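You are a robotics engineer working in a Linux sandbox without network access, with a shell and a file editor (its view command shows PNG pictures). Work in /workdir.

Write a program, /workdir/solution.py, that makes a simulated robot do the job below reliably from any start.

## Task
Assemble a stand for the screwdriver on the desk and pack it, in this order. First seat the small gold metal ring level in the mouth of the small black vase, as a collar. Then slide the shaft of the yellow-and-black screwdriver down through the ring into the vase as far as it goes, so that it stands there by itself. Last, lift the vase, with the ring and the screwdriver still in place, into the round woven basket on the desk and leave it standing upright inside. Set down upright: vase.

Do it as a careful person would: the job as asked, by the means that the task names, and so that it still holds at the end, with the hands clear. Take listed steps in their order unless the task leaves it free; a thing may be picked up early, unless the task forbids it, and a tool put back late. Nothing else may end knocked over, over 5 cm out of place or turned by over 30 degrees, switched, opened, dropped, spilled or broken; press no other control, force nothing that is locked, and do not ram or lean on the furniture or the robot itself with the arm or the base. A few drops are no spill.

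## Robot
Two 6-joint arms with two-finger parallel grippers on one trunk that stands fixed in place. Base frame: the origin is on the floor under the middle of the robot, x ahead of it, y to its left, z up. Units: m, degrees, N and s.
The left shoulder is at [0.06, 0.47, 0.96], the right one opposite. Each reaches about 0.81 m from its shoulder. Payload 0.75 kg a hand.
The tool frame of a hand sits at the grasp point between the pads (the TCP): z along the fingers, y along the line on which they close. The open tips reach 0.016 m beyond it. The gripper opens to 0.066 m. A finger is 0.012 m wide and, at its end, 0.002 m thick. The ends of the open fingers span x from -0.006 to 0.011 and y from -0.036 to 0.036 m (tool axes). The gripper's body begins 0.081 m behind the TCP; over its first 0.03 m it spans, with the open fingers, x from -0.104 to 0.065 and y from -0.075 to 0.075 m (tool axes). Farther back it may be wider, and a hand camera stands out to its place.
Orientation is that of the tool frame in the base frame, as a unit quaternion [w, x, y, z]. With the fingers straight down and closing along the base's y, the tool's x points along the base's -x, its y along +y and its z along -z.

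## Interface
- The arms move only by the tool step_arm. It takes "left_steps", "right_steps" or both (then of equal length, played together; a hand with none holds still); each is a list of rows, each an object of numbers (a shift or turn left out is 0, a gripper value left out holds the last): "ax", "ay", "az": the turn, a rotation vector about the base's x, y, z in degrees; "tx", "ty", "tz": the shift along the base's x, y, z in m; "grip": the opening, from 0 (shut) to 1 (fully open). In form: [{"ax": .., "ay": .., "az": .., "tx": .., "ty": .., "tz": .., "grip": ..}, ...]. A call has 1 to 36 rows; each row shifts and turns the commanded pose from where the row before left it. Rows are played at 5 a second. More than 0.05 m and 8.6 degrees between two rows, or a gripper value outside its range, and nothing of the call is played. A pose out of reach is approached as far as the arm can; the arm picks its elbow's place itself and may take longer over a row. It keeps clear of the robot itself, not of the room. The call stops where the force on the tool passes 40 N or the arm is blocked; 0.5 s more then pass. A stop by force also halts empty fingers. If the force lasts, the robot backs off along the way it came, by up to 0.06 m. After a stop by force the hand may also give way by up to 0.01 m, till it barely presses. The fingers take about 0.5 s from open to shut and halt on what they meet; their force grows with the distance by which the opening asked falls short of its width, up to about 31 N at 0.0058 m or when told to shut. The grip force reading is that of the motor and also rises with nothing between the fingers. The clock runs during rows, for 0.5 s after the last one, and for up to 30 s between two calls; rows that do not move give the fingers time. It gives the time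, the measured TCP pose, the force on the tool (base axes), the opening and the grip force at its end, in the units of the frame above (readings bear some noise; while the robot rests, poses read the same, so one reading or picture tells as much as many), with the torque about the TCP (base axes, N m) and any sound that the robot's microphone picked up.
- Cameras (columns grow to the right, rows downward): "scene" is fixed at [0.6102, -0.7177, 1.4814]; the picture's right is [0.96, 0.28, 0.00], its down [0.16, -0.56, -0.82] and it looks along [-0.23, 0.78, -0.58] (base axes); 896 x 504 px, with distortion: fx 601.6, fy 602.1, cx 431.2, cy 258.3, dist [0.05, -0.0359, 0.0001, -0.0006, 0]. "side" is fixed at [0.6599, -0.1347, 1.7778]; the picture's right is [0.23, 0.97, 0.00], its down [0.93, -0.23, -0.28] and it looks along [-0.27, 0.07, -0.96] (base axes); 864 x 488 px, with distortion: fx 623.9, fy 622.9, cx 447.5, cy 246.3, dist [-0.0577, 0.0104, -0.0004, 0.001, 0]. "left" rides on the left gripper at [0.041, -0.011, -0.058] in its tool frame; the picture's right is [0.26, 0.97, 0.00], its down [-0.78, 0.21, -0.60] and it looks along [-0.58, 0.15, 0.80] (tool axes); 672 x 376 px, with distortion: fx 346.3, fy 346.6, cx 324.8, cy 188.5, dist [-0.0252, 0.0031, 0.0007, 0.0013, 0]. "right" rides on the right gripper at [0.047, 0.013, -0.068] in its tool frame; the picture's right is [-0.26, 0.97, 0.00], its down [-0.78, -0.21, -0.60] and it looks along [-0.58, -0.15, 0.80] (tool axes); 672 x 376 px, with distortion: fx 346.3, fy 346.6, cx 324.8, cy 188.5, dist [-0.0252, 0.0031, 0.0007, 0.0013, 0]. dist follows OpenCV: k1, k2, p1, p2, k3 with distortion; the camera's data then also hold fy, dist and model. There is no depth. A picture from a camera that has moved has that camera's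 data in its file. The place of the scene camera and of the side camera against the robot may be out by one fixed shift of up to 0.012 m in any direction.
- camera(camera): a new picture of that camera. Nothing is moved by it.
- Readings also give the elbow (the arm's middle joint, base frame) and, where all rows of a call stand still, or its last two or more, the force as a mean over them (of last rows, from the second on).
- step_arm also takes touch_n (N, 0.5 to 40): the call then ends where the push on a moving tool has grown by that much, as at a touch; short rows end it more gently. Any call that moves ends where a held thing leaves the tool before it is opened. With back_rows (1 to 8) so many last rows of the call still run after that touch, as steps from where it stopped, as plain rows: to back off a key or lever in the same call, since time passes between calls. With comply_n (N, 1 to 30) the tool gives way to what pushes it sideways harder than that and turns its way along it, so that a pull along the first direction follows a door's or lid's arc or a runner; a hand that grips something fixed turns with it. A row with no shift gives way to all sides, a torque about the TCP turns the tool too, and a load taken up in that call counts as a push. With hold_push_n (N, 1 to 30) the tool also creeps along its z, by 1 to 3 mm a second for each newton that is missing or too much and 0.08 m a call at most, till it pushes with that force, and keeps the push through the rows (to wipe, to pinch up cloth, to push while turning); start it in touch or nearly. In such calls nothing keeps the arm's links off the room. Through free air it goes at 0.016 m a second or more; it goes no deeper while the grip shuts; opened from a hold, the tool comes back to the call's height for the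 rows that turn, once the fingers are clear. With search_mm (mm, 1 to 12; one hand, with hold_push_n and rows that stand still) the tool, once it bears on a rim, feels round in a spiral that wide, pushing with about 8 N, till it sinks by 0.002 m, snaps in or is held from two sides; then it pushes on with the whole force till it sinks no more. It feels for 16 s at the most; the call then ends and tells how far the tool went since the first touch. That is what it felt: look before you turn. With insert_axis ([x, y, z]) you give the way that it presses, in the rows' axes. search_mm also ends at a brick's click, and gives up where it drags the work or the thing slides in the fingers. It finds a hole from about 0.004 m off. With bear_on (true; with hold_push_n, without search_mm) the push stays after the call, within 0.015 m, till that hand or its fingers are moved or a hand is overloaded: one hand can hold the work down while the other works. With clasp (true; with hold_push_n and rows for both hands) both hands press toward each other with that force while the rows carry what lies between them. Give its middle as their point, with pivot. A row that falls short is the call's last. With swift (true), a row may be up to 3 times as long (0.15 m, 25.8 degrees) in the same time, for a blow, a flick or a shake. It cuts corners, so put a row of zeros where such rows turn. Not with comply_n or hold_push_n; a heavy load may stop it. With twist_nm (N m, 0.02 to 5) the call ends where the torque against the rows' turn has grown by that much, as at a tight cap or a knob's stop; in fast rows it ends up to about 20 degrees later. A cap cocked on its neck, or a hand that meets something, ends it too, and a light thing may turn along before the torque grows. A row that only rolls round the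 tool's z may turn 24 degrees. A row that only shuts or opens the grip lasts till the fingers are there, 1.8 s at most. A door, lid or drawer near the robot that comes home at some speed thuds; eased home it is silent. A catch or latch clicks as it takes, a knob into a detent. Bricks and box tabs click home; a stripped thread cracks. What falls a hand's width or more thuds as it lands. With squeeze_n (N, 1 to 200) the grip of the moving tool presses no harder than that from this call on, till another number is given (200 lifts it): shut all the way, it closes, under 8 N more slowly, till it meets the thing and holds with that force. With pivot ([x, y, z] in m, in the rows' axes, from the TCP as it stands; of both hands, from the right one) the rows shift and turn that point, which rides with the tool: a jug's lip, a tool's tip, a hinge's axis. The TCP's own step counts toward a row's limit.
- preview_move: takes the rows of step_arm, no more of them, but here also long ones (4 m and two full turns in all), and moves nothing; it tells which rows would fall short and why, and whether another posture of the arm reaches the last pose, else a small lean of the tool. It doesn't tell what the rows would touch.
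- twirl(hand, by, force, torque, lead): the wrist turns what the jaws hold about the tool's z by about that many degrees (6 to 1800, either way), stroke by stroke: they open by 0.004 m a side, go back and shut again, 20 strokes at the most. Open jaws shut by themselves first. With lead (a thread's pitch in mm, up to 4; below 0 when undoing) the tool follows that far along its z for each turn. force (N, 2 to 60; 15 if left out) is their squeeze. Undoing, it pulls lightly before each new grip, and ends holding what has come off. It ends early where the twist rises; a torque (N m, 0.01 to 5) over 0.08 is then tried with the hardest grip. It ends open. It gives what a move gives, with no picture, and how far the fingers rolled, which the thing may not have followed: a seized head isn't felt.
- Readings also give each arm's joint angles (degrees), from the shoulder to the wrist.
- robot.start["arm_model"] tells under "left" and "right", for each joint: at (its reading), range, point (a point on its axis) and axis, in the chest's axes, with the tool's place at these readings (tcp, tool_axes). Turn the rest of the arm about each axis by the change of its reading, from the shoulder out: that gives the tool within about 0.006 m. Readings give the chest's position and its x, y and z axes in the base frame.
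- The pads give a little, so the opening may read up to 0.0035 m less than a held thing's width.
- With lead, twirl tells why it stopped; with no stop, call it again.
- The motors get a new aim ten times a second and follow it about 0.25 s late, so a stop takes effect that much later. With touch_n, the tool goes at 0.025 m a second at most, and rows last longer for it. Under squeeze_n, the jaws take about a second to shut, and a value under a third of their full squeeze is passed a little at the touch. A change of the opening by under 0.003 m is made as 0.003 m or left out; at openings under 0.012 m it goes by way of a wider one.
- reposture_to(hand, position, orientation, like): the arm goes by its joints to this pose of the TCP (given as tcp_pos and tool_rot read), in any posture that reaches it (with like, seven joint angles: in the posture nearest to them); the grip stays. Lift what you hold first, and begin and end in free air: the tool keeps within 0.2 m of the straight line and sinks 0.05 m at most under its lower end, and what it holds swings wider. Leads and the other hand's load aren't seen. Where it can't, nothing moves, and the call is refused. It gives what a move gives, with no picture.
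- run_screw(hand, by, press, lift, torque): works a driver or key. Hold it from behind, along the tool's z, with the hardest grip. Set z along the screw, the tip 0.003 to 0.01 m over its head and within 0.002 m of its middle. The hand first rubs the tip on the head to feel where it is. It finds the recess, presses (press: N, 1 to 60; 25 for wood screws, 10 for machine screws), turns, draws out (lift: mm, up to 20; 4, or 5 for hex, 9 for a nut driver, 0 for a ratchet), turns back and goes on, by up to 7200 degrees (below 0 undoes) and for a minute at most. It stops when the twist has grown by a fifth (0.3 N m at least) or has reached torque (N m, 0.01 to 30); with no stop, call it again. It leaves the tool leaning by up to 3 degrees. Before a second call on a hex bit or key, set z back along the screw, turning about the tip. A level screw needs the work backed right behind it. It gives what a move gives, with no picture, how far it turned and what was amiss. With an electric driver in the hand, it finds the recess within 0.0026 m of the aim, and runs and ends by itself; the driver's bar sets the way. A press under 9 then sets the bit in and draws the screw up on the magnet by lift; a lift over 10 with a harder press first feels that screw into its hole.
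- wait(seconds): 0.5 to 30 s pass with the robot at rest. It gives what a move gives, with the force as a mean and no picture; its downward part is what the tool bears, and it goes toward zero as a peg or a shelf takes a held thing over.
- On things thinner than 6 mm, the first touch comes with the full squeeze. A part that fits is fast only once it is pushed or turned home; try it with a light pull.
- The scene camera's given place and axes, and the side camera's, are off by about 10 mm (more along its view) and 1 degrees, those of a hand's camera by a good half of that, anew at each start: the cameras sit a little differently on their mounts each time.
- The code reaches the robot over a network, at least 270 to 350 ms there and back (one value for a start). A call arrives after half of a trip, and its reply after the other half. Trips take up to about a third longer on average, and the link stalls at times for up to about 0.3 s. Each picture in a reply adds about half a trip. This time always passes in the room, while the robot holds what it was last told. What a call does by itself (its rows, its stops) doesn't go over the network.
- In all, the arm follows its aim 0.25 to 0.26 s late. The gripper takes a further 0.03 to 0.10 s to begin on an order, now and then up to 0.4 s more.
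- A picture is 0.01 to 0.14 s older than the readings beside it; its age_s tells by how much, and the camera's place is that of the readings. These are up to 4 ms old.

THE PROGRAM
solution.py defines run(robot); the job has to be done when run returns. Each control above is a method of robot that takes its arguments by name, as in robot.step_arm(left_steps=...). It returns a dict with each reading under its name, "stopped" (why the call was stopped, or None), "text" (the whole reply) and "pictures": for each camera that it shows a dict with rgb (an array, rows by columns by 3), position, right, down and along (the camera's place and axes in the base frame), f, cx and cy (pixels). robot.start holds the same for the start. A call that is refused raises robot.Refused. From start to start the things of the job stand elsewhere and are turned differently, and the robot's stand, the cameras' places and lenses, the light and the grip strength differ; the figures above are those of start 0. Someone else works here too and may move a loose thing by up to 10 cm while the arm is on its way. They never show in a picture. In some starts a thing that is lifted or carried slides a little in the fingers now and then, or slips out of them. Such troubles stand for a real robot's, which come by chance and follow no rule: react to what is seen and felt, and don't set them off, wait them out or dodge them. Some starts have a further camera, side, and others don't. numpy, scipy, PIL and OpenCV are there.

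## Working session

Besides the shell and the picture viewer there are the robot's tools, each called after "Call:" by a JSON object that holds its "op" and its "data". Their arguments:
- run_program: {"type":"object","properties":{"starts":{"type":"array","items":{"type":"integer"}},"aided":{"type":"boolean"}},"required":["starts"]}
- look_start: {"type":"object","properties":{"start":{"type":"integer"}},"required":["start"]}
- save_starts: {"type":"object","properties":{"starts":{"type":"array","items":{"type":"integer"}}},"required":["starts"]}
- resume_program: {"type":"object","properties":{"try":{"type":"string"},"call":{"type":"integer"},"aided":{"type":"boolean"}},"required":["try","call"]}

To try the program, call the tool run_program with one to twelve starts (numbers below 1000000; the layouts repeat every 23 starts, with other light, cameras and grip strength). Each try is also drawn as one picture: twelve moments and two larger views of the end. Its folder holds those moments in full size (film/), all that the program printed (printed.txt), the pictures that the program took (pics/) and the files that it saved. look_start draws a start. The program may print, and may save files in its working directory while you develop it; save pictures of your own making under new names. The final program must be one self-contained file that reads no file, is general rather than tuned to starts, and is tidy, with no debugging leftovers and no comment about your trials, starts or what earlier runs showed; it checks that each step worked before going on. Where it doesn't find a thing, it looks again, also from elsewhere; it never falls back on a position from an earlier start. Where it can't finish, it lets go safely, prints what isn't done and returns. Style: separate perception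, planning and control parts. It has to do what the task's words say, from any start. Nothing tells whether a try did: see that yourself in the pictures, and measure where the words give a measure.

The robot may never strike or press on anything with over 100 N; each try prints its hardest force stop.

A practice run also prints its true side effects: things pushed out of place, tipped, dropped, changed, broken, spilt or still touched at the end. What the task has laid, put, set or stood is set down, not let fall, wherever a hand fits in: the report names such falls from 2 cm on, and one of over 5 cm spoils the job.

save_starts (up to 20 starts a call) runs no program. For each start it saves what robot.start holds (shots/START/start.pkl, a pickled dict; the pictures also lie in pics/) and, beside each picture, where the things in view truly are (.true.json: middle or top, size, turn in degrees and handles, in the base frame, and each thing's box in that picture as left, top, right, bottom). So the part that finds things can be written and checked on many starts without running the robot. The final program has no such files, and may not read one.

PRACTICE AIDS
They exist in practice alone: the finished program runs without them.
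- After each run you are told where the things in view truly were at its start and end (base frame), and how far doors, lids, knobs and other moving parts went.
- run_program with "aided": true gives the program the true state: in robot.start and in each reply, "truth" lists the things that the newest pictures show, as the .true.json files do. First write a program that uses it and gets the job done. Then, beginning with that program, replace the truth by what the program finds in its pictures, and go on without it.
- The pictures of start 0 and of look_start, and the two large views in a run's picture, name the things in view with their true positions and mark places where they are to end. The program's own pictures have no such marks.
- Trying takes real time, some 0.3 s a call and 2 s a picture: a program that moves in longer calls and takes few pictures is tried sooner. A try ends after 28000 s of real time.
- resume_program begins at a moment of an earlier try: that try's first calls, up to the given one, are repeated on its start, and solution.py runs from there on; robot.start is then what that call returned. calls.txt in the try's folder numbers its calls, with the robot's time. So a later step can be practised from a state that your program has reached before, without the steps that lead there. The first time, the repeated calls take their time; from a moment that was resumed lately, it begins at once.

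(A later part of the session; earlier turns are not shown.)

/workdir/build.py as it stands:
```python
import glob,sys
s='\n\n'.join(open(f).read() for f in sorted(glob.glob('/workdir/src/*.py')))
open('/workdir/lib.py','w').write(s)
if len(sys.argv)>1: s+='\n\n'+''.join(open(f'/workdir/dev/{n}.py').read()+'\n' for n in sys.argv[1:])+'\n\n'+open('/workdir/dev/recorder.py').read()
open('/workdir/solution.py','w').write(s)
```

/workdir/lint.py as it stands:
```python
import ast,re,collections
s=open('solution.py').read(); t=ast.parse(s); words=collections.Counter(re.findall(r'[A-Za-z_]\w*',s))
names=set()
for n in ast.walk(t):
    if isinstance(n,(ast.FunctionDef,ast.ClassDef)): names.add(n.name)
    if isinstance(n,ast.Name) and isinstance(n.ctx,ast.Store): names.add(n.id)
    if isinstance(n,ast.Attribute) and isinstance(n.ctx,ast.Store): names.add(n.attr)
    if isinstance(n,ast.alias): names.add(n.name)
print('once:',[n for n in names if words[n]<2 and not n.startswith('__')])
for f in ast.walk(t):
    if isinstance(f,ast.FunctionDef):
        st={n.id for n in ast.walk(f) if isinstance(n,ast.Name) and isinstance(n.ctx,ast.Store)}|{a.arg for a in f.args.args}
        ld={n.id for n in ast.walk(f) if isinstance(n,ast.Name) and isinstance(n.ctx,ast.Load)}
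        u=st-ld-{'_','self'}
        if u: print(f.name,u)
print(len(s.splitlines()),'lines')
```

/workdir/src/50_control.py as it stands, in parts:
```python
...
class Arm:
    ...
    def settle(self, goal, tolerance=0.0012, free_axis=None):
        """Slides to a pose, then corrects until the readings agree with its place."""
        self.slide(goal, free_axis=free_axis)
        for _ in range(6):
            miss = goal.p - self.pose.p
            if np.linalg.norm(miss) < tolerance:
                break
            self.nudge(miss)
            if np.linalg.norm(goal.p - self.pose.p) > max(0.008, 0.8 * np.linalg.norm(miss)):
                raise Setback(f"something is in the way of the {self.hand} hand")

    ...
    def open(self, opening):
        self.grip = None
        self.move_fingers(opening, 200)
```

```bash
cd /workdir && cat src/30_perception.py src/35_clutter.py
```

```text
# ======================================================================================
# Perception: the outlines of the four things, and where they fit the pictures
# ======================================================================================

Outline = namedtuple("Outline", "points across lengths yellow")
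Match = namedtuple("Match", "pose score seen")  # seen: how many whole outlines the views show together
Portrait = namedtuple("Portrait", "pose view")


class Solid:
    """A body of revolution about its own z.

    The profile lists (radius, height) in mm, counterclockwise round the material. Its stretches
    that are named in yellow have that colour, and its corners named in lines show as edges.
    """

    def __init__(self, name, profile, yellow=(), lines=(), step=0.004, sectors=40):
        self.name = name
        self.corners = np.array(profile, float) / 1000
        counts = (np.linalg.norm(np.diff(self.corners, axis=0), axis=1) / step).astype(int) + 1
        stretch = np.repeat(np.arange(len(counts)), counts)
        shares = np.concatenate([np.arange(n) / n for n in counts])
        self.starts = self.corners[stretch] + shares[:, None] * np.diff(self.corners, axis=0)[stretch]
        self.runs = np.diff(np.vstack([self.starts, self.corners[-1]]), axis=0)
        self.normals = unit(self.runs[:, ::-1] * [1, -1])
        self.yellow = np.isin(stretch, yellow)
        self.lines = np.isin(stretch, lines) & (shares == 0)
        self.azimuths = np.linspace(0, 2 * np.pi, sectors, endpoint=False)
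        self.radius, self.height = self.corners.max(0)
        self.base = self.corners[:, 1].min()
        self.centre = UP * (self.base + self.height) / 2
        self.size = np.hypot(2 * self.radius, self.height - self.base)
        self.material = np.zeros((500, 200), np.uint8)  # [height, radius] in half millimetres
        cv2.fillPoly(self.material, [np.rint((self.corners - [0, self.base]) * 2000 + [0, 1]).astype(np.int32)], 1)

    def distance(self, pose, points):
        """How far each of the points lies from the body's surface."""
        local = (points - pose.p) @ pose.R
        flat = np.column_stack([np.hypot(local[:, 0], local[:, 1]), local[:, 2]])[:, None] - self.corners[:-1]
        sides = np.diff(self.corners, axis=0)
        shares = np.clip(np.sum(flat * sides, axis=2) / np.sum(sides ** 2, axis=1), 0, 1)
        return np.linalg.norm(flat - shares[..., None] * sides, axis=2).min(1)

    def spheres(self, pose):
        """Centres and radii of spheres along the axis, each as wide as the body is near it."""
        heights = np.linspace(self.base, self.height, int((self.height - self.base) / 0.012) + 2)
        near = np.abs(self.starts[:, 1] - heights[:, None]) < 0.008
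        return pose.p + heights[:, None] * pose.R[:, 2], np.max(near * self.starts[:, 0], axis=1)

    def hides(self, pose, points, camera, margin=0.0):
        """Which of the points the body hides from a camera at that place."""
        points, camera = (points - pose.p) @ pose.R, (camera - pose.p) @ pose.R
        rays = unit(camera - points)
        nearest = np.sum((self.centre - points) * rays, axis=1, keepdims=True)
        along = nearest + np.arange(-self.size / 2, self.size / 2, 0.0015)
        spots = points[:, None] + along[..., None] * rays[:, None]
        rows = np.clip((spots[..., 2] - self.base) * 2000 + 1.5, 0, 499).astype(int)
        columns = np.clip(np.hypot(spots[..., 0], spots[..., 1]) * 2000 + 0.5, 0, 199).astype(int)
        return np.any((self.material[rows, columns] > 0) & (along > margin), axis=1)

    def outline(self, pose, camera):
        """Points on the edges that a camera sees, each with the direction across its edge."""
        def spun(flat, azimuth):
            return np.stack([flat[:, 0] * np.cos(azimuth), flat[:, 0] * np.sin(azimuth), flat[:, 1]], -1)

        eye = (camera - pose.p) @ pose.R
        bearing, distance = np.arctan2(eye[1], eye[0]), np.hypot(eye[0], eye[1])
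        middles = self.starts + self.runs / 2
        level = np.sum(self.normals * (middles - [0, eye[2]]), axis=1)
        slope = self.normals[:, 0] * distance

        flanks = np.tile(np.flatnonzero(np.abs(level) < np.abs(slope)), 2)
        sides = bearing + np.arccos(level[flanks] / slope[flanks]) * np.repeat([-1, 1], len(flanks) // 2)
        facing = slope[:, None] * np.cos(self.azimuths - bearing) > level[:, None]
        before, yellow_before = np.roll(facing, 1, axis=0), np.roll(self.yellow, 1)
        stripe = facing & before & (self.lines | (self.yellow != yellow_before))[:, None]
        node, sector = np.nonzero((stripe | (facing != before)) & (self.starts[:, :1] > 0))
        turned, stripe = self.azimuths[sector], stripe[node, sector]
        outward = unit(self.normals[node] + self.normals[node - 1])
        away = np.where(stripe[:, None], self.runs[node] * np.where(self.yellow[node], -1, 1)[:, None], outward)
        shown = np.where(facing[node, sector], self.yellow[node], yellow_before[node])
        arcs = np.column_stack([self.starts[node, 0] * self.azimuths[1], np.zeros(len(node))])

        points = np.vstack([spun(middles[flanks], sides), spun(self.starts[node], turned)])
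        normals = np.vstack([spun(self.normals[flanks], sides), spun(outward, turned)])
        runs = np.vstack([spun(self.runs[flanks], sides), spun(arcs, turned + np.pi / 2)])
        away = np.vstack([normals[:len(flanks)], spun(away, turned)])
        yellow = np.r_[self.yellow[flanks], np.where(stripe, self.yellow[node] != yellow_before[node], shown)]
        across = np.cross(runs, unit(eye - points))
        across *= np.sign(np.sum(across * away, axis=1, keepdims=True))
        free = ~self.hides(pose, pose.p + (points + 0.0007 * normals) @ pose.R.T, camera, 0.002)
        return Outline(pose.p + points[free] @ pose.R.T, unit(across[free]) @ pose.R.T,
                       np.linalg.norm(across[free], axis=1), yellow[free])


RING = Solid("ring", [(15.5 + 4 * np.cos(a), 4 * np.sin(a)) for a in np.linspace(0, 2 * np.pi, 13)],
             yellow=range(12), sectors=30)
VASE = Solid("vase", [(0, 0), (25, 0), (40, 38.5), (19.8, 90.5), (24.6, 110), (22.5, 110), (17, 90.5), (36, 38.5),
                      (22, 6), (0, 6)], lines=[4])
DRIVER = Solid("screwdriver", [(0, 0), (1, 0), (2.7, 9), (2.7, 95.5), (7, 95.5), (11.7, 99), (13.7, 105), (12.8, 126),
                               (16, 145), (16.3, 179), (17.2, 189), (14.5, 197), (7, 201.5), (0, 202.5)],
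               yellow=[3, 4, 5, 6, 9, 10, 11, 12], sectors=24)
BASKET = Solid("basket", [(0, 0), (55, 0), (63, 22), (67.5, 45), (72.5, 65), (72.5, 70), (67, 70), (67, 64), (63, 45),
                          (58, 24), (49, 5), (0, 5)], lines=[6, 10], step=0.008, sectors=64)


def edge_strengths(view, outline, offsets):
    """For each outline point and each offset across it, how much of an edge the picture shows (0 to 1)."""
    spacing = offsets[1] - offsets[0]
    rays = unit(outline.points - view.p)
    along = np.cross(outline.across, rays) * outline.lengths[:, None]
    spots = outline.points[:, None] + offsets[:, None] * outline.across[:, None]
    colours = np.mean([sample(view.colours, view.project(spots + k * along[:, None])) for k in (-0.33, 0, 0.33)], 0)
    blur = max(0.0004, 0.8 * view.pixel_size(outline.points[0]), 0.7 * spacing) / spacing
    slopes = 3 * blur * ndimage.gaussian_filter1d(colours, blur, axis=1, order=1)
    plain = np.linalg.norm(slopes[..., :3], axis=-1) / 0.35
    strength = np.where(outline.yellow[:, None], np.maximum(-slopes[..., 3], 0) / 0.2, plain) ** 2
    return strength / (1 + strength) * view.sees(spots)


def fit_outline(solid, pose, views, freedom, pivot=None, others=()):
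    """Moves a body till its outline lies on the edges in the views.

    Each row of freedom is a motion that may be needed, at its likely size: a turn about the
    pivot (a point in the body's own frame) and a shift. Others are (solid, pose) that may hide it.
    """
    freedom = np.array(freedom, float)
    pivot = solid.centre if pivot is None else pivot
    start, chance = pose, np.random.default_rng(0)
    amounts, score, seen = np.zeros(len(freedom)), 0.0, 0.0
    reach = np.linalg.norm(freedom * ([solid.size / 3] * 3 + [1] * 3), axis=1).max()
    for scope in (1.0, 0.4, 0.15, 0.0):
        span = max(3 * scope * reach, 0.005)
        offsets = np.linspace(-span, span, 41)
        strengths, levers, weights, seen = [], [], [], 0.0
        for view in views:
            whole = solid.outline(pose, view.p)
            shown = view.sees(whole.points)
            for other, place in others:
                shown &= ~other.hides(place, whole.points, view.p)
            if shown.sum() >= 8:
                part = Outline(*(field[shown] for field in whole))
                arms = part.points - pose.p - pose.R @ pivot
                strengths.append(edge_strengths(view, part, offsets))
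                levers.append(np.hstack([np.cross(arms, part.across), part.across]) @ freedom.T)
                weights.append(part.lengths / (0.0005 + view.pixel_size(pose.p)))
                seen += part.lengths.sum() / whole.lengths.sum()
        if not strengths:
            return Match(pose, 0.0, 0.0)
        strengths, levers, weights = np.vstack(strengths), np.vstack(levers), np.concatenate(weights)
        weights /= weights.sum()

        tries = scope * chance.normal(size=(600, len(freedom))) * chance.uniform(0, 1.6, (600, 1))
        places = np.clip(np.rint(tries @ levers.T / (offsets[1] - offsets[0])) + 20, 0, 40).astype(int)
        merit = strengths[np.arange(len(weights)), places] @ weights - 0.004 * np.sum((amounts + tries) ** 2, axis=1)
        step = tries[merit.argmax()]
        for _ in range(6):
            pull = strengths ** 2 * np.exp(-0.5 * ((offsets - (levers @ step)[:, None]) / (span / 8)) ** 2)
            trust = 60 * weights * pull.sum(1) / (pull.sum(1) + 0.5) / (span / 8) ** 2
            wanted = pull @ offsets / (pull.sum(1) + 1e-9)
            step = np.linalg.solve(levers.T * trust @ levers + np.eye(len(step)), levers.T @ (trust * wanted) - amounts)
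        amounts = amounts + step
        motion = amounts @ freedom
        R = turn(motion[:3]) @ start.R
        pose = Pose(start.p + (start.R - R) @ pivot + motion[3:], R)
        on_edge = np.abs(offsets - (levers @ step)[:, None]) < 0.0008
        score = weights @ ((strengths * on_edge).max(1) - np.median(strengths, axis=1))
    return Match(pose, float(score), seen)


def likeness(solid, pose, view, portrait, others):
    """How alike a body's edges look in a view and in an earlier portrait, and what share of them both show."""
    outline = solid.outline(pose, view.p)
    offsets = 1.2 * view.pixel_size(pose.p) * np.arange(-3, 4)
    spots = outline.points[:, None] + offsets[:, None] * outline.across[:, None]
    shift = portrait.pose.p - pose.p
    shown = view.sees(outline.points) & portrait.view.sees(outline.points + shift)
    for other, place in others:
        shown &= ~other.hides(place, outline.points, view.p)
    if shown.sum() < 8:
        return 0.0, 0.0
    now = np.diff(sample(view.colours, view.project(spots[shown])), axis=1)
    then = np.diff(sample(portrait.view.colours, portrait.view.project(spots[shown] + shift)), axis=1)
    both, power, former = (np.sum(pair, axis=(1, 2)) for pair in (now * then, now ** 2, then ** 2))
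    weights = outline.lengths[shown] * former / (former + 0.02) + 1e-9
    return (np.average(both / np.sqrt((power + 0.002) * (former + 0.002)), weights=weights),
            outline.lengths[shown].sum() / outline.lengths.sum())


def shifts(*vectors):
    return [np.r_[0, 0, 0, vector] for vector in vectors]


def turns(*vectors):
    return [np.r_[vector, 0, 0, 0] for vector in vectors]


CELL = 0.002


def overhead(views, z):
    """Brightness and yellowness over the level plane at height z, averaged over the views."""
    grid = desk_grid(CELL, z)
    total, count = np.zeros(grid.shape[:2] + (2,), np.float32), np.zeros(grid.shape[:2] + (1,), np.float32)
    for view in views:
        shown = view.sees(grid)
        if shown.sum() > 500:
            colours = sample(view.colours, view.project(grid))[..., [1, 3]]
            total[shown] += colours[shown] - np.median(colours[shown], axis=0)
            count[shown] += 1
    return grid, total / (count + 0.3)


def band_mean(image, inner, outer):
    """The mean of an overhead image between two radii round each cell."""
    steps = CELL * np.arange(-int(outer / CELL), int(outer / CELL) + 1)
    distance = np.hypot(*np.meshgrid(steps, steps))
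    kernel = ((distance >= inner) & (distance <= outer)).astype(np.float32)
    return cv2.filter2D(image, -1, kernel / kernel.sum())


def peaks(merit, count):
    """The cells of the highest local maxima within the hands' reach."""
    x, y, _ = np.moveaxis(desk_grid(CELL), -1, 0)
    in_reach = (x > 0.23) & (x < 0.74) & (np.abs(y) < 0.36)
    tops = np.argwhere((merit == ndimage.maximum_filter(merit, 15)) & (merit > 0) & in_reach)
    return [tuple(top) for top in tops[np.argsort(-merit[tuple(tops.T)])[:count]]]


def standing(point, z=DESK_Z):
    return Pose(np.array([point[0], point[1], z]), np.eye(3))


def lying_driver(tip, yaw):
    """The screwdriver at rest on the desk, pointing along a heading."""
    return Pose(np.array([tip[0], tip[1], DESK_Z + 0.006]), frame_about(0.055 * UP - heading(yaw)))


# Each of the following gives poses to try for one thing, with a merit that is about 1 for a clear sighting.

def ring_guesses(views):
    grid, image = overhead(views, DESK_Z + 0.005)
    yellow = image[..., 1]
    merit = band_mean(yellow, 0.013, 0.019) - np.maximum(band_mean(yellow, 0, 0.008), band_mean(yellow, 0.024, 0.032))
    return [(merit[cell] / 0.25, standing(grid[cell], DESK_Z - RING.base)) for cell in peaks(merit, 3)]


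def vase_guesses(views):
    """The mouth shows as a dark spot, or as a yellow one once the ring or the handle is in it."""
    grid, image = overhead(views, DESK_Z + VASE.height - 0.004)
    dark = band_mean(image[..., 0], 0.024, 0.034) - band_mean(image[..., 0], 0, 0.015)
    yellow = band_mean(image[..., 1], 0.01, 0.02) - band_mean(image[..., 1], 0.026, 0.036)
    return [(merit[cell], standing(grid[cell])) for merit in (dark / 0.9, yellow / 0.3) for cell in peaks(merit, 4)]


def basket_guesses(views):
    grid, image = overhead(views, DESK_Z + BASKET.height)
    pale = image[..., 1] + 0.2 * image[..., 0]
    merit = band_mean(pale, 0.05, 0.072) - band_mean(pale, 0.078, 0.095)
    return [(merit[cell] / 0.2, standing(grid[cell])) for cell in peaks(merit, 3)]


def driver_guesses(views):
    """The handle shows as two yellow spots with a dull stretch between them."""
    grid, image = overhead(views, DESK_Z + 0.02)
    spots = band_mean(image[..., 1], 0, 0.009)
    yaws = np.radians(np.arange(0, 180, 7.5))

    def at(along, aside, yaw):
        return np.roll(spots, np.rint(-(turn(UP * yaw) @ [along, aside, 0])[:2] / CELL).astype(int), (0, 1))

    merits = np.array([np.minimum(at(0.04, 0, yaw), at(-0.04, 0, yaw))
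                       - np.maximum(spots, (at(0, 0.03, yaw) + at(0, -0.03, yaw)) / 2) for yaw in yaws])
    best, found = merits.max(0), []
    for cell in peaks(best, 3):
        for yaw in yaws[merits[(slice(None),) + cell].argmax()] + np.array([0, np.pi]):
            found.append((best[cell] / 0.23, lying_driver(grid[cell] + 0.151 * heading(yaw), yaw)))
    return found


GUESSES = {BASKET: basket_guesses, VASE: vase_guesses, RING: ring_guesses, DRIVER: driver_guesses}
def bare_desk(views):
    """For each view, the cells of the desk where it shows the same wood grain as the other views do."""
    def smooth(image, width):
        return cv2.GaussianBlur(image, (0, 0), width / CELL)

    grid, grains, tints, masks = desk_grid(CELL), [], [], []
    for view in views:
        red, green, blue, _ = cv2.split(smooth(sample(view.colours, view.project(grid)), 0.001))
        grain = green - smooth(green, 0.004)
        grains.append(grain / np.sqrt(smooth(grain ** 2, 0.006) + 0.004 ** 2) * view.sees(grid))
        tints.append(smooth(red - blue, 0.002))
    total = np.sum(grains, axis=0)
    for grain, tint in zip(grains, tints):
        rest = total - grain
        power = np.sqrt(smooth(grain ** 2, 0.006) * smooth(rest ** 2, 0.006) + 0.3)
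        agrees = smooth(grain * rest, 0.006) > 0.55 * power
        usual = np.median(tint[agrees]) if agrees.any() else 0.0
        masks.append(agrees & (grain != 0) & (np.abs(tint - usual) < 0.1 + 0.4 * abs(usual)))
    return masks


class Clutter:
    """Where other things may stand: wherever no camera has looked through to the bare desk."""

    LOW, HIGH = DESK_Z + 0.03, DESK_Z + 0.1  # such things reach at least the one height, and may reach the other

    def __init__(self, views, bodies):
        grid = desk_grid(CELL)
        self.corner = grid[0, 0, :2]
        layers = np.array([grid + height * UP for height in (0.0, 0.04)])
        sightings = np.zeros(layers.shape[:3])
        for view, bare in zip(views, bare_desk(views)):
            behind = view.p + (layers - view.p) * (DESK_Z - view.p[2]) / (layers[..., 2:] - view.p[2])
            sightings += sample(bare.astype(np.float32), (behind[..., :2] - self.corner)[..., ::-1] / CELL)
        free = sightings.min(0) > 1.5
        near_edge = np.argmax(np.any(ndimage.uniform_filter(free.astype(float), (11, 101)) > 0.8, axis=1))
        free[:near_edge + 1] = True
        for solid, pose in bodies:
            centres, radii = solid.spheres(pose)
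            free |= np.any(np.linalg.norm(grid[:, :, None, :2] - centres[:, :2], axis=-1) < radii + 0.012, axis=-1)
        taken = ndimage.binary_opening(~free, np.ones((9, 9)))
        self.gaps = CELL * (ndimage.distance_transform_edt(~taken) - ndimage.distance_transform_edt(taken))

    def beside(self, points):
        """How far each of the points lies beside the clutter, seen from above."""
        return ndimage.map_coordinates(self.gaps, (points[:, :2] - self.corner).T / CELL, order=1, mode="nearest")

    def nearness(self, centres, radii):
        """From 0, where spheres keep well clear, by 1, where they may well touch, to 4, where they surely do."""
        beside = self.beside(centres)
        low, high = (np.min(np.maximum(beside, centres[:, 2] - top) - radii) for top in (self.LOW, self.HIGH))
        return float(np.interp(high, [-0.02, 0.02], [1, 0]) + np.interp(low, [-0.02, 0.005], [3, 0]))
```

```bash
cd /workdir && cat src/38_scene.py
```

```text
LEAST_SCORE = {VASE: 0.13, BASKET: 0.14, RING: 0.25, DRIVER: 0.16}
RING_SEAT = 0.111  # the height of a seated ring's middle over the vase's foot
RING_RADIUS, RING_TUBE = 0.016, 0.005
DRIVER_SEAT = 0.014  # the height of the standing screwdriver's tip over the vase's foot
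BASKET_FLOOR = 0.006

# Where each thing belongs, in the order of the job: in what, how high over its foot, how high over
# its own origin it pivots there, by how much it may lean, and how loosely it sits (shift and turn).
Seat = namedtuple("Seat", "home height pivot leans play sway")
SEATS = {RING: Seat(VASE, RING_SEAT, 0.0, (0.6, 1.2), (0.0015, 0.0015, 0.001), 0.15),
         DRIVER: Seat(VASE, DRIVER_SEAT, RING_SEAT - DRIVER_SEAT, (0.2,), (0.0015, 0.0015, 0.004), 0.05),
         VASE: Seat(BASKET, BASKET_FLOOR, 0.0, (), (0.007, 0.007, 0.001), 0.03)}


def centre_of(solid, pose):
    return pose.p + pose.R @ solid.centre


def lean(pose):
    return angle_between(pose.R[:, 2], UP)


class Scene:
    """Where the things are, kept up to date from the cameras.

    Each thing rides on a carrier: the desk (None), another thing, or an arm.
    """

    def __init__(self, link, calibration):
        self.link, self.calibration = link, calibration
        self.carriers, self.places = {}, {}
        self.lost = set(GUESSES)
        self.handled = set()
        self.portraits = {}
        self.clutter = None

    # What is known

    def frame(self, carrier):
        if carrier is None:
            return Pose(np.zeros(3), np.eye(3))
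        return self.pose(carrier) if isinstance(carrier, Solid) else carrier.pose

    def pose(self, solid):
        return compose(self.frame(self.carriers[solid]), self.places[solid])

    def note(self, solid, pose, carrier):
        self.carriers[solid], self.places[solid] = carrier, compose(inverse(self.frame(carrier)), pose)
        self.lost.discard(solid)
        if carrier is not None:
            self.handled.add(solid)

    def lose(self, solid):
        """Marks a thing as being somewhere else, likely on the desk below, together with what rides on it."""
        pose = self.pose(solid)
        self.note(solid, shifted(pose, (DESK_Z - pose.p[2]) * UP), None)
        self.lost.add(solid)

    def lose_all(self):
        """Doubts the places of all that lies loose on the desk."""
        self.lost.update(solid for solid, carrier in self.carriers.items() if carrier is None)

    def riders(self, carrier):
        """The things that ride on a carrier, directly or by way of others."""
        direct = [solid for solid, own in self.carriers.items() if own is carrier]
        return direct + [rider for solid in direct for rider in self.riders(solid)]

    def load(self, arm):
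        """The thing in an arm's fingers, or None."""
        return next((solid for solid, carrier in self.carriers.items() if carrier is arm), None)

    def at_home(self, solid):
        return self.carriers.get(solid) is SEATS[solid].home

    def bodies(self, *without):
        """The things with their poses, the lost ones where they are likely to be."""
        return [(solid, self.pose(solid)) for solid in self.places if solid not in without]

    def screens(self, solid):
        """The other things whose places are known, and which may hide this one from a camera."""
        return self.bodies(solid, *self.lost.union(*map(self.riders, self.lost)))

    # Looking

    def look(self, *cameras):
        """New views from these cameras, or else from all."""
        return [self.calibration.place(self.link.picture(name)) for name in cameras or self.calibration.slots]

    def fit(self, solid, pose, views, freedom, pivot=None):
        """Fits a thing in those views that show its place best."""
        near = [view for view in views if np.any(view.sees(solid.outline(pose, view.p).points))]
        near.sort(key=lambda view: view.pixel_size(centre_of(solid, pose)))
        return fit_outline(solid, pose, near[:6], freedom, pivot, self.screens(solid))

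    def fit_on_desk(self, solid, pose, views):
        freedom = shifts(*np.diag([0.004, 0.004, 0.0005])) + (turns(0.05 * UP) if solid is DRIVER else [])
        return self.fit(solid, pose, views, freedom)

    def fit_at_home(self, solid, views):
        """The best match for a thing in the place where it belongs, at the least lean that explains the views."""
        seat = SEATS[solid]
        pivot = seat.pivot * UP
        place = self.pose(seat.home).p + seat.height * UP + pivot
        tilts = [np.eye(3)] + [turn(tilt * heading(yaw)) for tilt in seat.leans for yaw in np.arange(6) * np.pi / 3]
        freedom = shifts(*np.diag(seat.play)) + turns([seat.sway, 0, 0], [0, seat.sway, 0])
        return max((self.fit(solid, Pose(place - R @ pivot, R), views, freedom, pivot) for R in tilts),
                   key=lambda match: match.score * (1 - 0.15 * lean(match.pose)))

    def search(self, solid, views):
        """The likeliest match for a thing anywhere on the desk, or None."""
        matches = [(merit * match.score, match) for merit, pose in GUESSES[solid](views)
                   for match in [self.fit_on_desk(solid, pose, views)] if match.seen > 0.9]
        worth, match = max(matches, key=lambda pair: pair[0], default=(0.0, None))
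        return match if worth > 0.7 * LEAST_SCORE[solid] else None

    def find(self, views):
        """Looks for the lost things on the desk and, once they have been handled, where they belong."""
        for solid in [solid for solid in GUESSES if solid in self.lost]:
            options = []
            if solid in self.handled:
                if SEATS[solid].home in self.lost:
                    continue
                options.append((self.fit_at_home(solid, views), SEATS[solid].home))
            options.append((self.search(solid, views), None))
            options = [(match, carrier) for match, carrier in options if match and match.score > LEAST_SCORE[solid]]
            if options:
                match, carrier = max(options, key=lambda option: option[0].score)
                self.note(solid, match.pose, carrier)
                self.portraits[solid] = {view.name: Portrait(match.pose, view) for view in views}

    def confirm(self, solid, views):
        """Makes sure that a thing sits where it belongs, and notes how."""
        match = self.fit_at_home(solid, views)
        if match.score < LEAST_SCORE[solid]:
            self.lose(solid)
            raise Setback(f"the {solid.name} is not seen in the {SEATS[solid].home.name}")
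        self.note(solid, match.pose, SEATS[solid].home)

    def follow_in_hand(self, solid, views):
        """Follows a held thing, which may have slid between the pads or pivoted on them."""
        arm, old = self.carriers[solid], self.pose(solid)
        x, y, z = arm.pose.R.T
        slack, pivot = 0.0015 if solid is RING else 0.004, inverse(self.places[solid]).p
        freedom = shifts(slack * x, 0.0005 * y, slack * z) + turns(0.08 * y)
        if solid is DRIVER:
            freedom += turns(0.015 * z)

        def fit(pose):
            return self.fit(solid, pose, views, freedom, pivot)

        match = fit(old)
        slides = [np.zeros(3)] + [3 * slack * side for side in (x, -x, z)]
        turned = [turn(angle * y) @ old.R for angle in np.arange(-0.75, 0.8, 0.25)]
        others = [fit(Pose(arm.pose.p + slide - R @ pivot, R)) for slide in slides for R in turned]
        other = fit(max(others, key=lambda one: one.score).pose)
        if other.score > 1.12 * match.score and other.seen > 0.7 * match.seen:
            match = other
        if match.score > LEAST_SCORE[solid]:
            self.note(solid, match.pose, arm)

    def refine(self, solid, views):
        """Corrects the place of a thing on the desk by the last millimetres, if the views show it plainly."""
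        old = self.pose(solid)
        match = self.fit(solid, old, views, shifts(*np.diag([0.0015, 0.0015, 0.0005])))
        if match.score > 2 * LEAST_SCORE[solid] and np.linalg.norm(match.pose.p - old.p) < 0.0035:
            self.note(solid, match.pose, None)

    def shows(self, solid, views):
        """Whether a thing is plainly seen where it is taken to be."""
        match = self.fit(solid, self.pose(solid), views, shifts(*np.diag([0.002, 0.002, 0.001])))
        return match.seen > 0.4 and match.score > 1.5 * LEAST_SCORE[solid]

    def familiarity(self, solid, pose, views):
        """How like its portraits a thing looks in views from the same places, or None if too little of it shows."""
        portraits = self.portraits[solid]
        results = np.array([(0.0, 0.0)] + [likeness(solid, pose, view, portraits[view.name], self.screens(solid))
                                           for view in views if view.name in portraits
                                           and np.linalg.norm(view.p - portraits[view.name].view.p) < 0.03])
        return np.average(results[:, 0], weights=results[:, 1]) if results[:, 1].sum() > 0.4 else None

    def follow_on_desk(self, solid, views):
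        """Follows a thing that lies loose on the desk. Raises a setback if it is no longer there."""
        old = self.pose(solid)
        match = self.fit_on_desk(solid, old, views)
        strength = match.score / LEAST_SCORE[solid] if match.seen > 0.5 else None
        alike = max(filter(None, (self.familiarity(solid, pose, views) for pose in (old, match.pose))), default=None)
        if alike is None:
            gone = strength is not None and strength < 1
        else:
            gone = alike < 0.35 and (strength or 0) < 2.2
        if gone and not any(self.shows(rider, views) for rider in self.riders(solid)):
            self.lose(solid)
            raise Setback(f"the {solid.name} is no longer where it was")
        if strength and strength > 1:
            self.note(solid, match.pose, None)
            for view in views:
                if np.mean(view.sees(solid.outline(match.pose, view.p).points)) > 0.7:
                    self.portraits[solid][view.name] = Portrait(match.pose, view)

    def follow(self, views):
        """Brings all that is held or lies loose up to date."""
        for solid, carrier in list(self.carriers.items()):
            if solid in self.lost or isinstance(carrier, Solid):
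                continue
            if carrier is None:
                self.follow_on_desk(solid, views)
            else:
                self.follow_in_hand(solid, views)
```

```bash
cd /workdir && cat src/40_planning.py
```

```text
# ======================================================================================
# Planning
# ======================================================================================

LOW_CLUTTER_Z = DESK_Z + 0.055  # only the fingers go lower than this
TRAVEL_Z = DESK_Z + 0.13  # on longer ways nothing goes lower than this
NECK_HEIGHT = 0.091
VASE_LIFT = 0.09 * UP
CARRYING_BEND = np.radians(57)  # an elbow that is straighter than this carries the vase badly
LIFTING_REACH = 0.67  # farther out than this the shoulder may stall if it lifts the vase straight up

# How each thing is gripped: the fingers' opening as they come, the opening that they are then told,
# their squeeze in N, the openings that mean a good grip, and the mass that they then carry in kg.
# On the vase they are not told to shut, so that they cannot catch the handle if the vase slips.
Grip = namedtuple("Grip", "opened closed squeeze least most mass")
GRIPS = {RING: Grip(FULL_OPENING, 0.0, 20, 0.036, 0.045, 0.0),
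         DRIVER: Grip(0.045, 0.0, 200, 0.02, 0.037, 0.0),
         VASE: Grip(FULL_OPENING, 0.034, 200, 0.039, 0.052, 0.4)}
SHAFT_GRIP = Grip(0.018, 0.0, 200, 0.001, 0.009, 0.0)
EDGE_GRIP = Grip(0.035, 0.0, 20, 0.004, 0.02, 0.0)  # on the faces of a ring that stands on edge
PINCHED_RING = Pose(np.array([PAD_MIDDLE, 0, TIP_LENGTH + 0.008]), frame_about([0, 1, 0]))  # in the tool frame

# Joint angles in degrees: from where the hands' cameras look the desk over, and where the arms wait.
SURVEY = {"right": [(55, 21, 72, -7, 57, 101), (42, 34, 51, 26, 73, 88), (37, 19, 80, 39, 48, 96),
                    (46, 40, 31, -9, 114, -38), (39, 8, 90, -14, 64, -81), (57, 40, 42, -39, 79, -107),
                    (66, 29, 67, -51, 101, -45), (66, 21, 82, -57, 88, -20)],
          "left": [(59, 33, 49, 11, 82, 83), (53, 37, 43, 14, 79, 96), (53, 21, 66, -2, 88, 25),
                   (56, 37, 41, -15, 93, -66), (56, 37, 48, -27, 72, -106), (67, 36, 59, -62, 72, -100),
                   (68, 34, 61, -58, 84, -66), (65, 6, 102, -52, 50, -70)]}
PARK = {"right": (55, -28, 106, 0, 86, -10), "left": (62, -28, 106, 0, 90, 8)}
RAISED = np.array([0, -14, 0, 0, 0, 0])  # takes a survey pose above the standing screwdriver
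# How far the middle of a route may leave the straight line: sideways about the arm's foot, and upward.
DETOURS = [(bow, -arch, 0, 0, 0, 0) for bow in (0, -8, 8, -16, 16) for arch in (0, 5, 10, 15, 22, 30)]

# One way to bring a hand to a pose: by a straight slide from the pose shifted by `back`,
# where the joints stand at `entry`.
Way = namedtuple("Way", "cost arm goal back entry free_axis")
# A way to a thing, the grip to take there, and the shift by which to draw the thing along the desk.
Drag = namedtuple("Drag", "cost way grip shift")
DRAG_COST = 5.0


def cheapest(ways):
    return min((way for way in ways if way), key=lambda way: way.cost, default=None)


def awkwardness(chain, q, free_axis):
    """Grows as the arm is stretched, its wrist is straight, or a joint nears its stop."""
    stretch = max(0.0, (0.9 - q[2]) / 0.5, (0.78 - q[2]) / 0.11)
    straight = 0.0 if free_axis is not None else max(0.0, 0.55 - abs(q[4])) / 0.25
    room = np.minimum(q - chain.limits[:, 0], chain.limits[:, 1] - q)[3:]
    return stretch ** 2 + straight ** 2 + np.sum(np.maximum(0.0, 1 - room / 0.4) ** 2) + 0.03 * np.sum(q[[3, 5]] ** 2)


class Planner:
    """Chooses hands, grips and ways that keep clear of everything that is known."""

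    def __init__(self, arms, scene):
        self.arms, self.scene = arms, scene
        self.failures = []  # poses at which a hand has failed to get a grip

    def surroundings(self, arm, *without, other_parked=True):
        """A function that tells for spheres how far each stays from the things at rest and the other arm."""
        bodies = self.scene.bodies(*without, *self.scene.riders(arm))
        other = next(a for a in self.arms.values() if a is not arm)
        joints = np.radians(PARK[other.hand]) if other_parked else other.joints
        places, sizes = other.chain.spheres(joints, FULL_OPENING)

        def gaps(centres, radii):
            to_arm = (np.linalg.norm(centres[:, None] - places, axis=2) - sizes).min(1) - 0.02
            return np.min([to_arm] + [solid.distance(pose, centres) for solid, pose in bodies], axis=0) - radii
        return gaps

    def way(self, arm, goal, back, opening, gaps, penalty=0.0, free_axis=None, wariness=4.0):
        """The better way of the wrist to slide to a goal from further back (in the tool's axes), or None."""
        chain, ways, back = arm.chain, [], goal.R @ back
        penalty += 6 * sum(np.dot(apart(goal, failure), [1, 0.03]) < 0.018 for failure in self.failures)
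        for q in chain.postures(goal):
            if free_axis is not None:
                q = chain.solve(goal, [*q[:3], 0.0, q[4] * np.cos(q[3]), 0.0], free_axis)
            path = [q]
            while path[-1] is not None and len(path) < 4:
                path.append(chain.solve(shifted(goal, back * len(path) / 3), path[-1], free_axis))
            if path[-1] is None or np.abs(np.diff(path, axis=0)).max() > 0.7:
                continue
            room, crowding = [], 0.0
            for q in path:
                centres, radii = chain.spheres(q, opening)
                lowest = np.min((centres[:, 2] - radii)[FINGER_COUNT:])
                room += [gaps(centres, radii).min(), lowest - LOW_CLUTTER_Z + 0.01]
                crowding = max(crowding, self.scene.clutter.nearness(centres, radii))
            if min(room) > 0.001:
                cost = max(awkwardness(chain, q, free_axis) for q in path) + 3 * max(0.0, 1 - min(room) / 0.02) ** 2
                ways.append(Way(cost + penalty + wariness * crowding, arm, goal, back, path[-1], free_axis))
        return cheapest(ways)

    def route(self, arm, goal):
        """Joint angles from where the arm stands to the goal, by the first detour that leaves enough room."""
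        chain, start, gaps = arm.chain, arm.joints, self.surroundings(arm, other_parked=False)
        load = [(solid, compose(inverse(arm.pose), self.scene.pose(solid))) for solid in self.scene.riders(arm)]

        def room(q):
            centres, radii = chain.spheres(q, arm.opening)
            for solid, place in load:
                more_centres, more_radii = solid.spheres(compose(chain.true_pose(q), place))
                centres, radii = np.vstack([centres, more_centres]), np.r_[radii, more_radii]
            return np.array([gaps(centres, radii).min() - 0.025, np.min(centres[:, 2] - radii) - TRAVEL_Z])

        needed = np.minimum(0.0, np.minimum(room(start), room(goal))) - 0.003
        travel = np.linalg.norm(chain.pose(goal).p - chain.pose(start).p)
        best = None
        for detour in np.radians(DETOURS):
            shares = eased(int(max((travel + np.linalg.norm(detour)) / 0.035, np.abs(goal - start).max() / 0.14)) + 1)
            path = start + np.outer(shares, goal - start) + np.outer(np.sin(np.pi * shares), detour)
            lack = np.max(needed - np.array([room(q) for q in path]))
            if best is None or lack < best[0]:
                best = (lack, path)
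            if lack <= 0:
                break
        if best[0] > 0.015:
            raise Setback(f"there is no free way for the {arm.hand} arm")
        return best[1]

    def upright(self, arm, place):
        """The pose of the hand, turned as little as may be, that has its load upright at a place."""
        held = self.scene.places[self.scene.load(arm)]
        axis = arm.pose.R @ held.R[:, 2]
        R = turn(unit(np.cross(axis, UP)) * angle_between(axis, UP)) @ arm.pose.R
        return Pose(place - R @ held.p, R)

    def put_upright(self, arm, hold, place, back, opening, *without):
        """A way to bring a thing to a place, upright and turned as suits the arm. Hold is the tool in its frame."""
        gaps = self.surroundings(arm, *without)
        poses = [Pose(place, turn(UP * yaw)) for yaw in np.radians(np.arange(0, 360, 10))]
        return cheapest(self.way(arm, compose(pose, hold), back, opening, gaps) for pose in poses)

    def paired(self, pose, groups, put):
        """The cheapest way to take a thing from a pose, counting in the way to put it down afterwards.

        Each group lists ways that hold the thing alike.
        """
        best = None
        for take in sorted(filter(None, map(cheapest, groups)), key=lambda way: way.cost):
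            if best is None or take.cost < best.cost:
                later = put(take.arm, compose(inverse(pose), take.goal))
                best = cheapest([best, later and take._replace(cost=take.cost + later.cost)])
        return best

    def take_ring(self):
        """By its outer wall, with both fingertips level and just above the desk."""
        groups = []
        for arm, tilt in product(self.arms.values(), np.radians([0, -10, 10, -20, 20])):
            gaps = self.surroundings(arm, RING)
            pinch = np.array([PAD_MIDDLE, 0.0, TIP_LENGTH - 0.003 + 0.003 * abs(np.sin(tilt))])
            goals = [Pose(self.scene.pose(RING).p - R @ pinch, R)
                     for R in (tool_axes(yaw, tilt) for yaw in np.radians(np.arange(0, 360, 15)))]
            groups.append([self.way(arm, goal, [0, 0, -0.13], FULL_OPENING, gaps, 10 * tilt ** 2) for goal in goals])
        return self.paired(self.scene.pose(RING), groups, self.put_ring)

    def put_ring(self, arm, hold):
        place = self.scene.pose(VASE).p + UP * (VASE.height + 0.003)
        return self.put_upright(arm, hold, place, [0, 0, -0.06], 0.05, VASE, RING)

    def press_ring(self, yaws):
        """Both fingertips on top of the seated ring, with the hand at one of the headings."""
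        top = self.scene.pose(VASE).p + UP * (RING_SEAT + RING_TUBE)
        axes = [(tool_axes(yaw, tilt), 60 * tilt ** 2) for yaw in yaws for tilt in np.radians([0, 8, -8, 16, -16])]
        return cheapest(self.way(arm, Pose(top - R @ [PAD_MIDDLE, 0, TIP_LENGTH], R), [0, 0, -0.05], 0.03,
                                 self.surroundings(arm, VASE, RING), penalty)
                        for arm in self.arms.values() for R, penalty in axes)

    def astride(self, arm, driver, along, tilt, opening, spins=(0.0,)):
        """Ways to put the fingers astride the lying screwdriver, so far from its tip and leant toward the tip."""
        gaps, spot, ways = self.surroundings(arm, DRIVER), driver.p + along * driver.R[:, 2], []
        for roll, spin in product(np.radians([0, -7, 7, -14, 14, -21, 21]), spins):
            R = tool_axes(np.arctan2(-driver.R[1, 2], -driver.R[0, 2]), tilt, roll) @ turn(UP * spin)
            below = spot[2] - DESK_Z - 0.001 - 0.005 * np.sin(tilt) - opening / 2 * abs(np.sin(roll))
            goal = Pose(spot - R @ [PAD_MIDDLE, 0, TIP_LENGTH + below / R[2, 2]], R)
            penalty = 25 * (roll ** 2 + abs(along - 0.14)) + 3 * (tilt - 0.3) ** 2
            if below > 0.002:
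                ways += [self.way(arm, goal, back, opening, gaps, penalty) for back in (0.12 * UP @ R, [0, 0, -0.13])]
        return ways

    def take_driver(self, shift=0.0):
        """Across its handle, so that the hand's camera sees the shaft. With a shift: once it has been dragged."""
        driver = shifted(self.scene.pose(DRIVER), shift)
        holds = product(self.arms.values(), (0.12, 0.14, 0.165), np.radians([5, 18, 28, 38]))
        groups = [self.astride(arm, driver, along, tilt, GRIPS[DRIVER].opened) for arm, along, tilt in holds]
        return self.paired(driver, groups, self.put_driver)

    def roomier_places(self, solid):
        """Shifts along the desk, but not toward its near edge, that give a thing more room; the best comes first."""
        def room(shift):
            centres, radii = solid.spheres(shifted(self.scene.pose(solid), shift))
            gaps = [other.distance(pose, centres) for other, pose in self.scene.bodies(solid)]
            return min(0.05, np.min(np.array(gaps + [self.scene.clutter.beside(centres)]) - radii))

        every = [length * heading(yaw) for length in (0.03, 0.05, 0.07) for yaw in np.radians(np.arange(-120, 121, 30))]
        free = [shift for shift in every if min(room(shift / 4), room(shift / 2)) > min(0.005, room(0.0))]
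        return sorted(free, key=lambda shift: 0.2 * np.linalg.norm(shift) - room(shift))

    def drag_driver(self):
        """By its shaft or by its very end, to a place from which the screwdriver can be taken."""
        holds = ((0.02, SHAFT_GRIP), (0.05, SHAFT_GRIP), (0.186, GRIPS[DRIVER]))
        driver, tilts = self.scene.pose(DRIVER), np.radians([0, 8, 15, 22, 30])
        drag = cheapest(Drag(way.cost, way, grip, None)
                        for arm, (along, grip), tilt in product(self.arms.values(), holds, tilts)
                        for way in self.astride(arm, driver, along, tilt, grip.opened, (0.0, np.pi)) if way)
        places = self.roomier_places(DRIVER) if drag else []
        for shift in [shift for shift in places if drag.way.arm.chain.postures(shifted(drag.way.goal, shift))][:4]:
            later = self.take_driver(shift)
            if later:
                return drag._replace(cost=DRAG_COST + drag.cost + later.cost, shift=shift)
        return None

    def put_driver(self, arm, hold):
        place = self.scene.pose(VASE).p + UP * DRIVER_SEAT
        return self.put_upright(arm, hold, place, 0.135 * UP @ hold.R, GRIPS[DRIVER].opened, DRIVER)

    def vase_way(self, arm, foot, pitch, back, gaps, **weights):
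        """The hand at the vase's neck, coming straight from its shoulder and pointing down by the pitch."""
        outward = foot - arm.chain.shoulder
        R = tool_axes(np.arctan2(outward[1], outward[0]), np.pi / 2 - pitch)
        goal = Pose(foot + UP * NECK_HEIGHT - R @ [PAD_MIDDLE, 0, 0], R)
        way = self.way(arm, goal, back(R), FULL_OPENING, gaps, free_axis=UP, **weights)
        lifted = way and arm.chain.solve(shifted(goal, VASE_LIFT), way.entry, UP)
        if lifted is None:
            return None
        return way._replace(cost=way.cost + max(0.0, (CARRYING_BEND - lifted[2]) / 0.08) ** 2)

    def take_vase(self):
        foot = self.scene.pose(VASE).p
        groups = [[self.vase_way(arm, foot, pitch, lambda R: [0, 0, -0.1], self.surroundings(arm))]
                  for arm, pitch in product(self.arms.values(), np.radians([15, 20, 25, 30, 38, 45, 60]))]
        return self.paired(self.scene.pose(VASE), groups, self.put_vase)

    def lift_vase(self, arm, height):
        """The poses by which the hand raises the vase to a height. A stretched arm starts with a ramp inward."""
        pose, vase, gaps = arm.pose, self.scene.pose(VASE), self.surroundings(arm)
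        inward, onward = ((place - pose.p) * [1, 1, 0] for place in (arm.chain.shoulder, self.scene.pose(BASKET).p))
        excess, inward, poses = np.linalg.norm(inward) - LIFTING_REACH, unit(inward), []

        def crowding(ramp):
            return round(self.scene.clutter.nearness(*VASE.spheres(shifted(vase, ramp))), 1)

        if excess > 0.015 and height - pose.p[2] > 0.015:
            courses = [unit(inward + share * unit(onward)) for share in (3.0, 0.9, 0.0)]
            ramps = [(course + 0.4 * UP) * excess / (course @ inward) for course in courses if course @ inward > 0.6]
            ramps = [ramp for ramp in ramps if gaps(*VASE.spheres(shifted(vase, ramp))).min() > 0.005]
            if ramps:
                pose = shifted(pose, min(ramps, key=crowding))
                poses.append(pose)
        if height - pose.p[2] > 0.015:
            poses.append(shifted(pose, (height - pose.p[2]) * UP))
        return poses

    def put_vase(self, arm, hold):
        """Into the basket, a little to the hand's side if the hand needs room at the rim."""
        floor = self.scene.pose(BASKET).p + UP * BASKET_FLOOR
        inward, pitch = unit((arm.chain.shoulder - floor) * [1, 1, 0]), np.arcsin(-hold.R[2, 2])
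        gaps = self.surroundings(arm, VASE, *self.scene.riders(VASE))
        return cheapest(self.vase_way(arm, floor + offset * inward, pitch, lambda R: VASE_LIFT @ R, gaps,
                                      penalty=60 * offset, wariness=0.0) for offset in (0.0, 0.004, 0.008, 0.012))

    def put_back(self, arm, origin, first_hold):
        """To a free spot of the desk, near the pose from which the load was taken.

        A load that has pivoted in the fingers may be set down with the hand as it was, and then pivots back.
        """
        solid, gaps, ways = self.scene.load(arm), self.surroundings(arm), []
        holds = ((inverse(self.scene.places[solid]), 0.0), (first_hold, 20.0))
        for x, y, (hold, reluctance) in product((0.0, 0.03, 0.06), (0.0, -0.03, 0.03, -0.06, 0.06), holds):
            pose = shifted(origin, [x, y, 0.0])
            goal, spheres = compose(pose, hold), solid.spheres(pose)
            if gaps(*spheres).min() > 0.005:
                penalty = reluctance + 20 * np.hypot(x, y) + 10 * self.scene.clutter.nearness(*spheres)
                ways.append(self.way(arm, goal, 0.09 * UP @ goal.R, GRIPS[solid].opened, gaps, penalty,
                                     UP if solid is VASE else None))
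        return cheapest(ways)
```

```bash
cd /workdir && python3 - <<'E'
import re
p='src/50_control.py'
s=open(p).read()
s=s.replace('f"something is in the way of the {self.hand} hand"','f"the {self.hand} hand stops short of its goal"')
open(p,'w').write(s)
E
python3 build.py && awk 'length>120' src/*.py; python3 lint.py; grep -n "truth\|open(\|pickle\|aided" solution.py; md5sum solution.py; cp solution.py v/solution_final_a.py
```

```text
once: ['numpy', 'run']
1838 lines
1476:    def open(self, opening):
1683:            arm.open(grip.opened)
1722:        arm.open(opening)
c88b6d4b1ba053e368ea72bf6e1b35dc  solution.py
```

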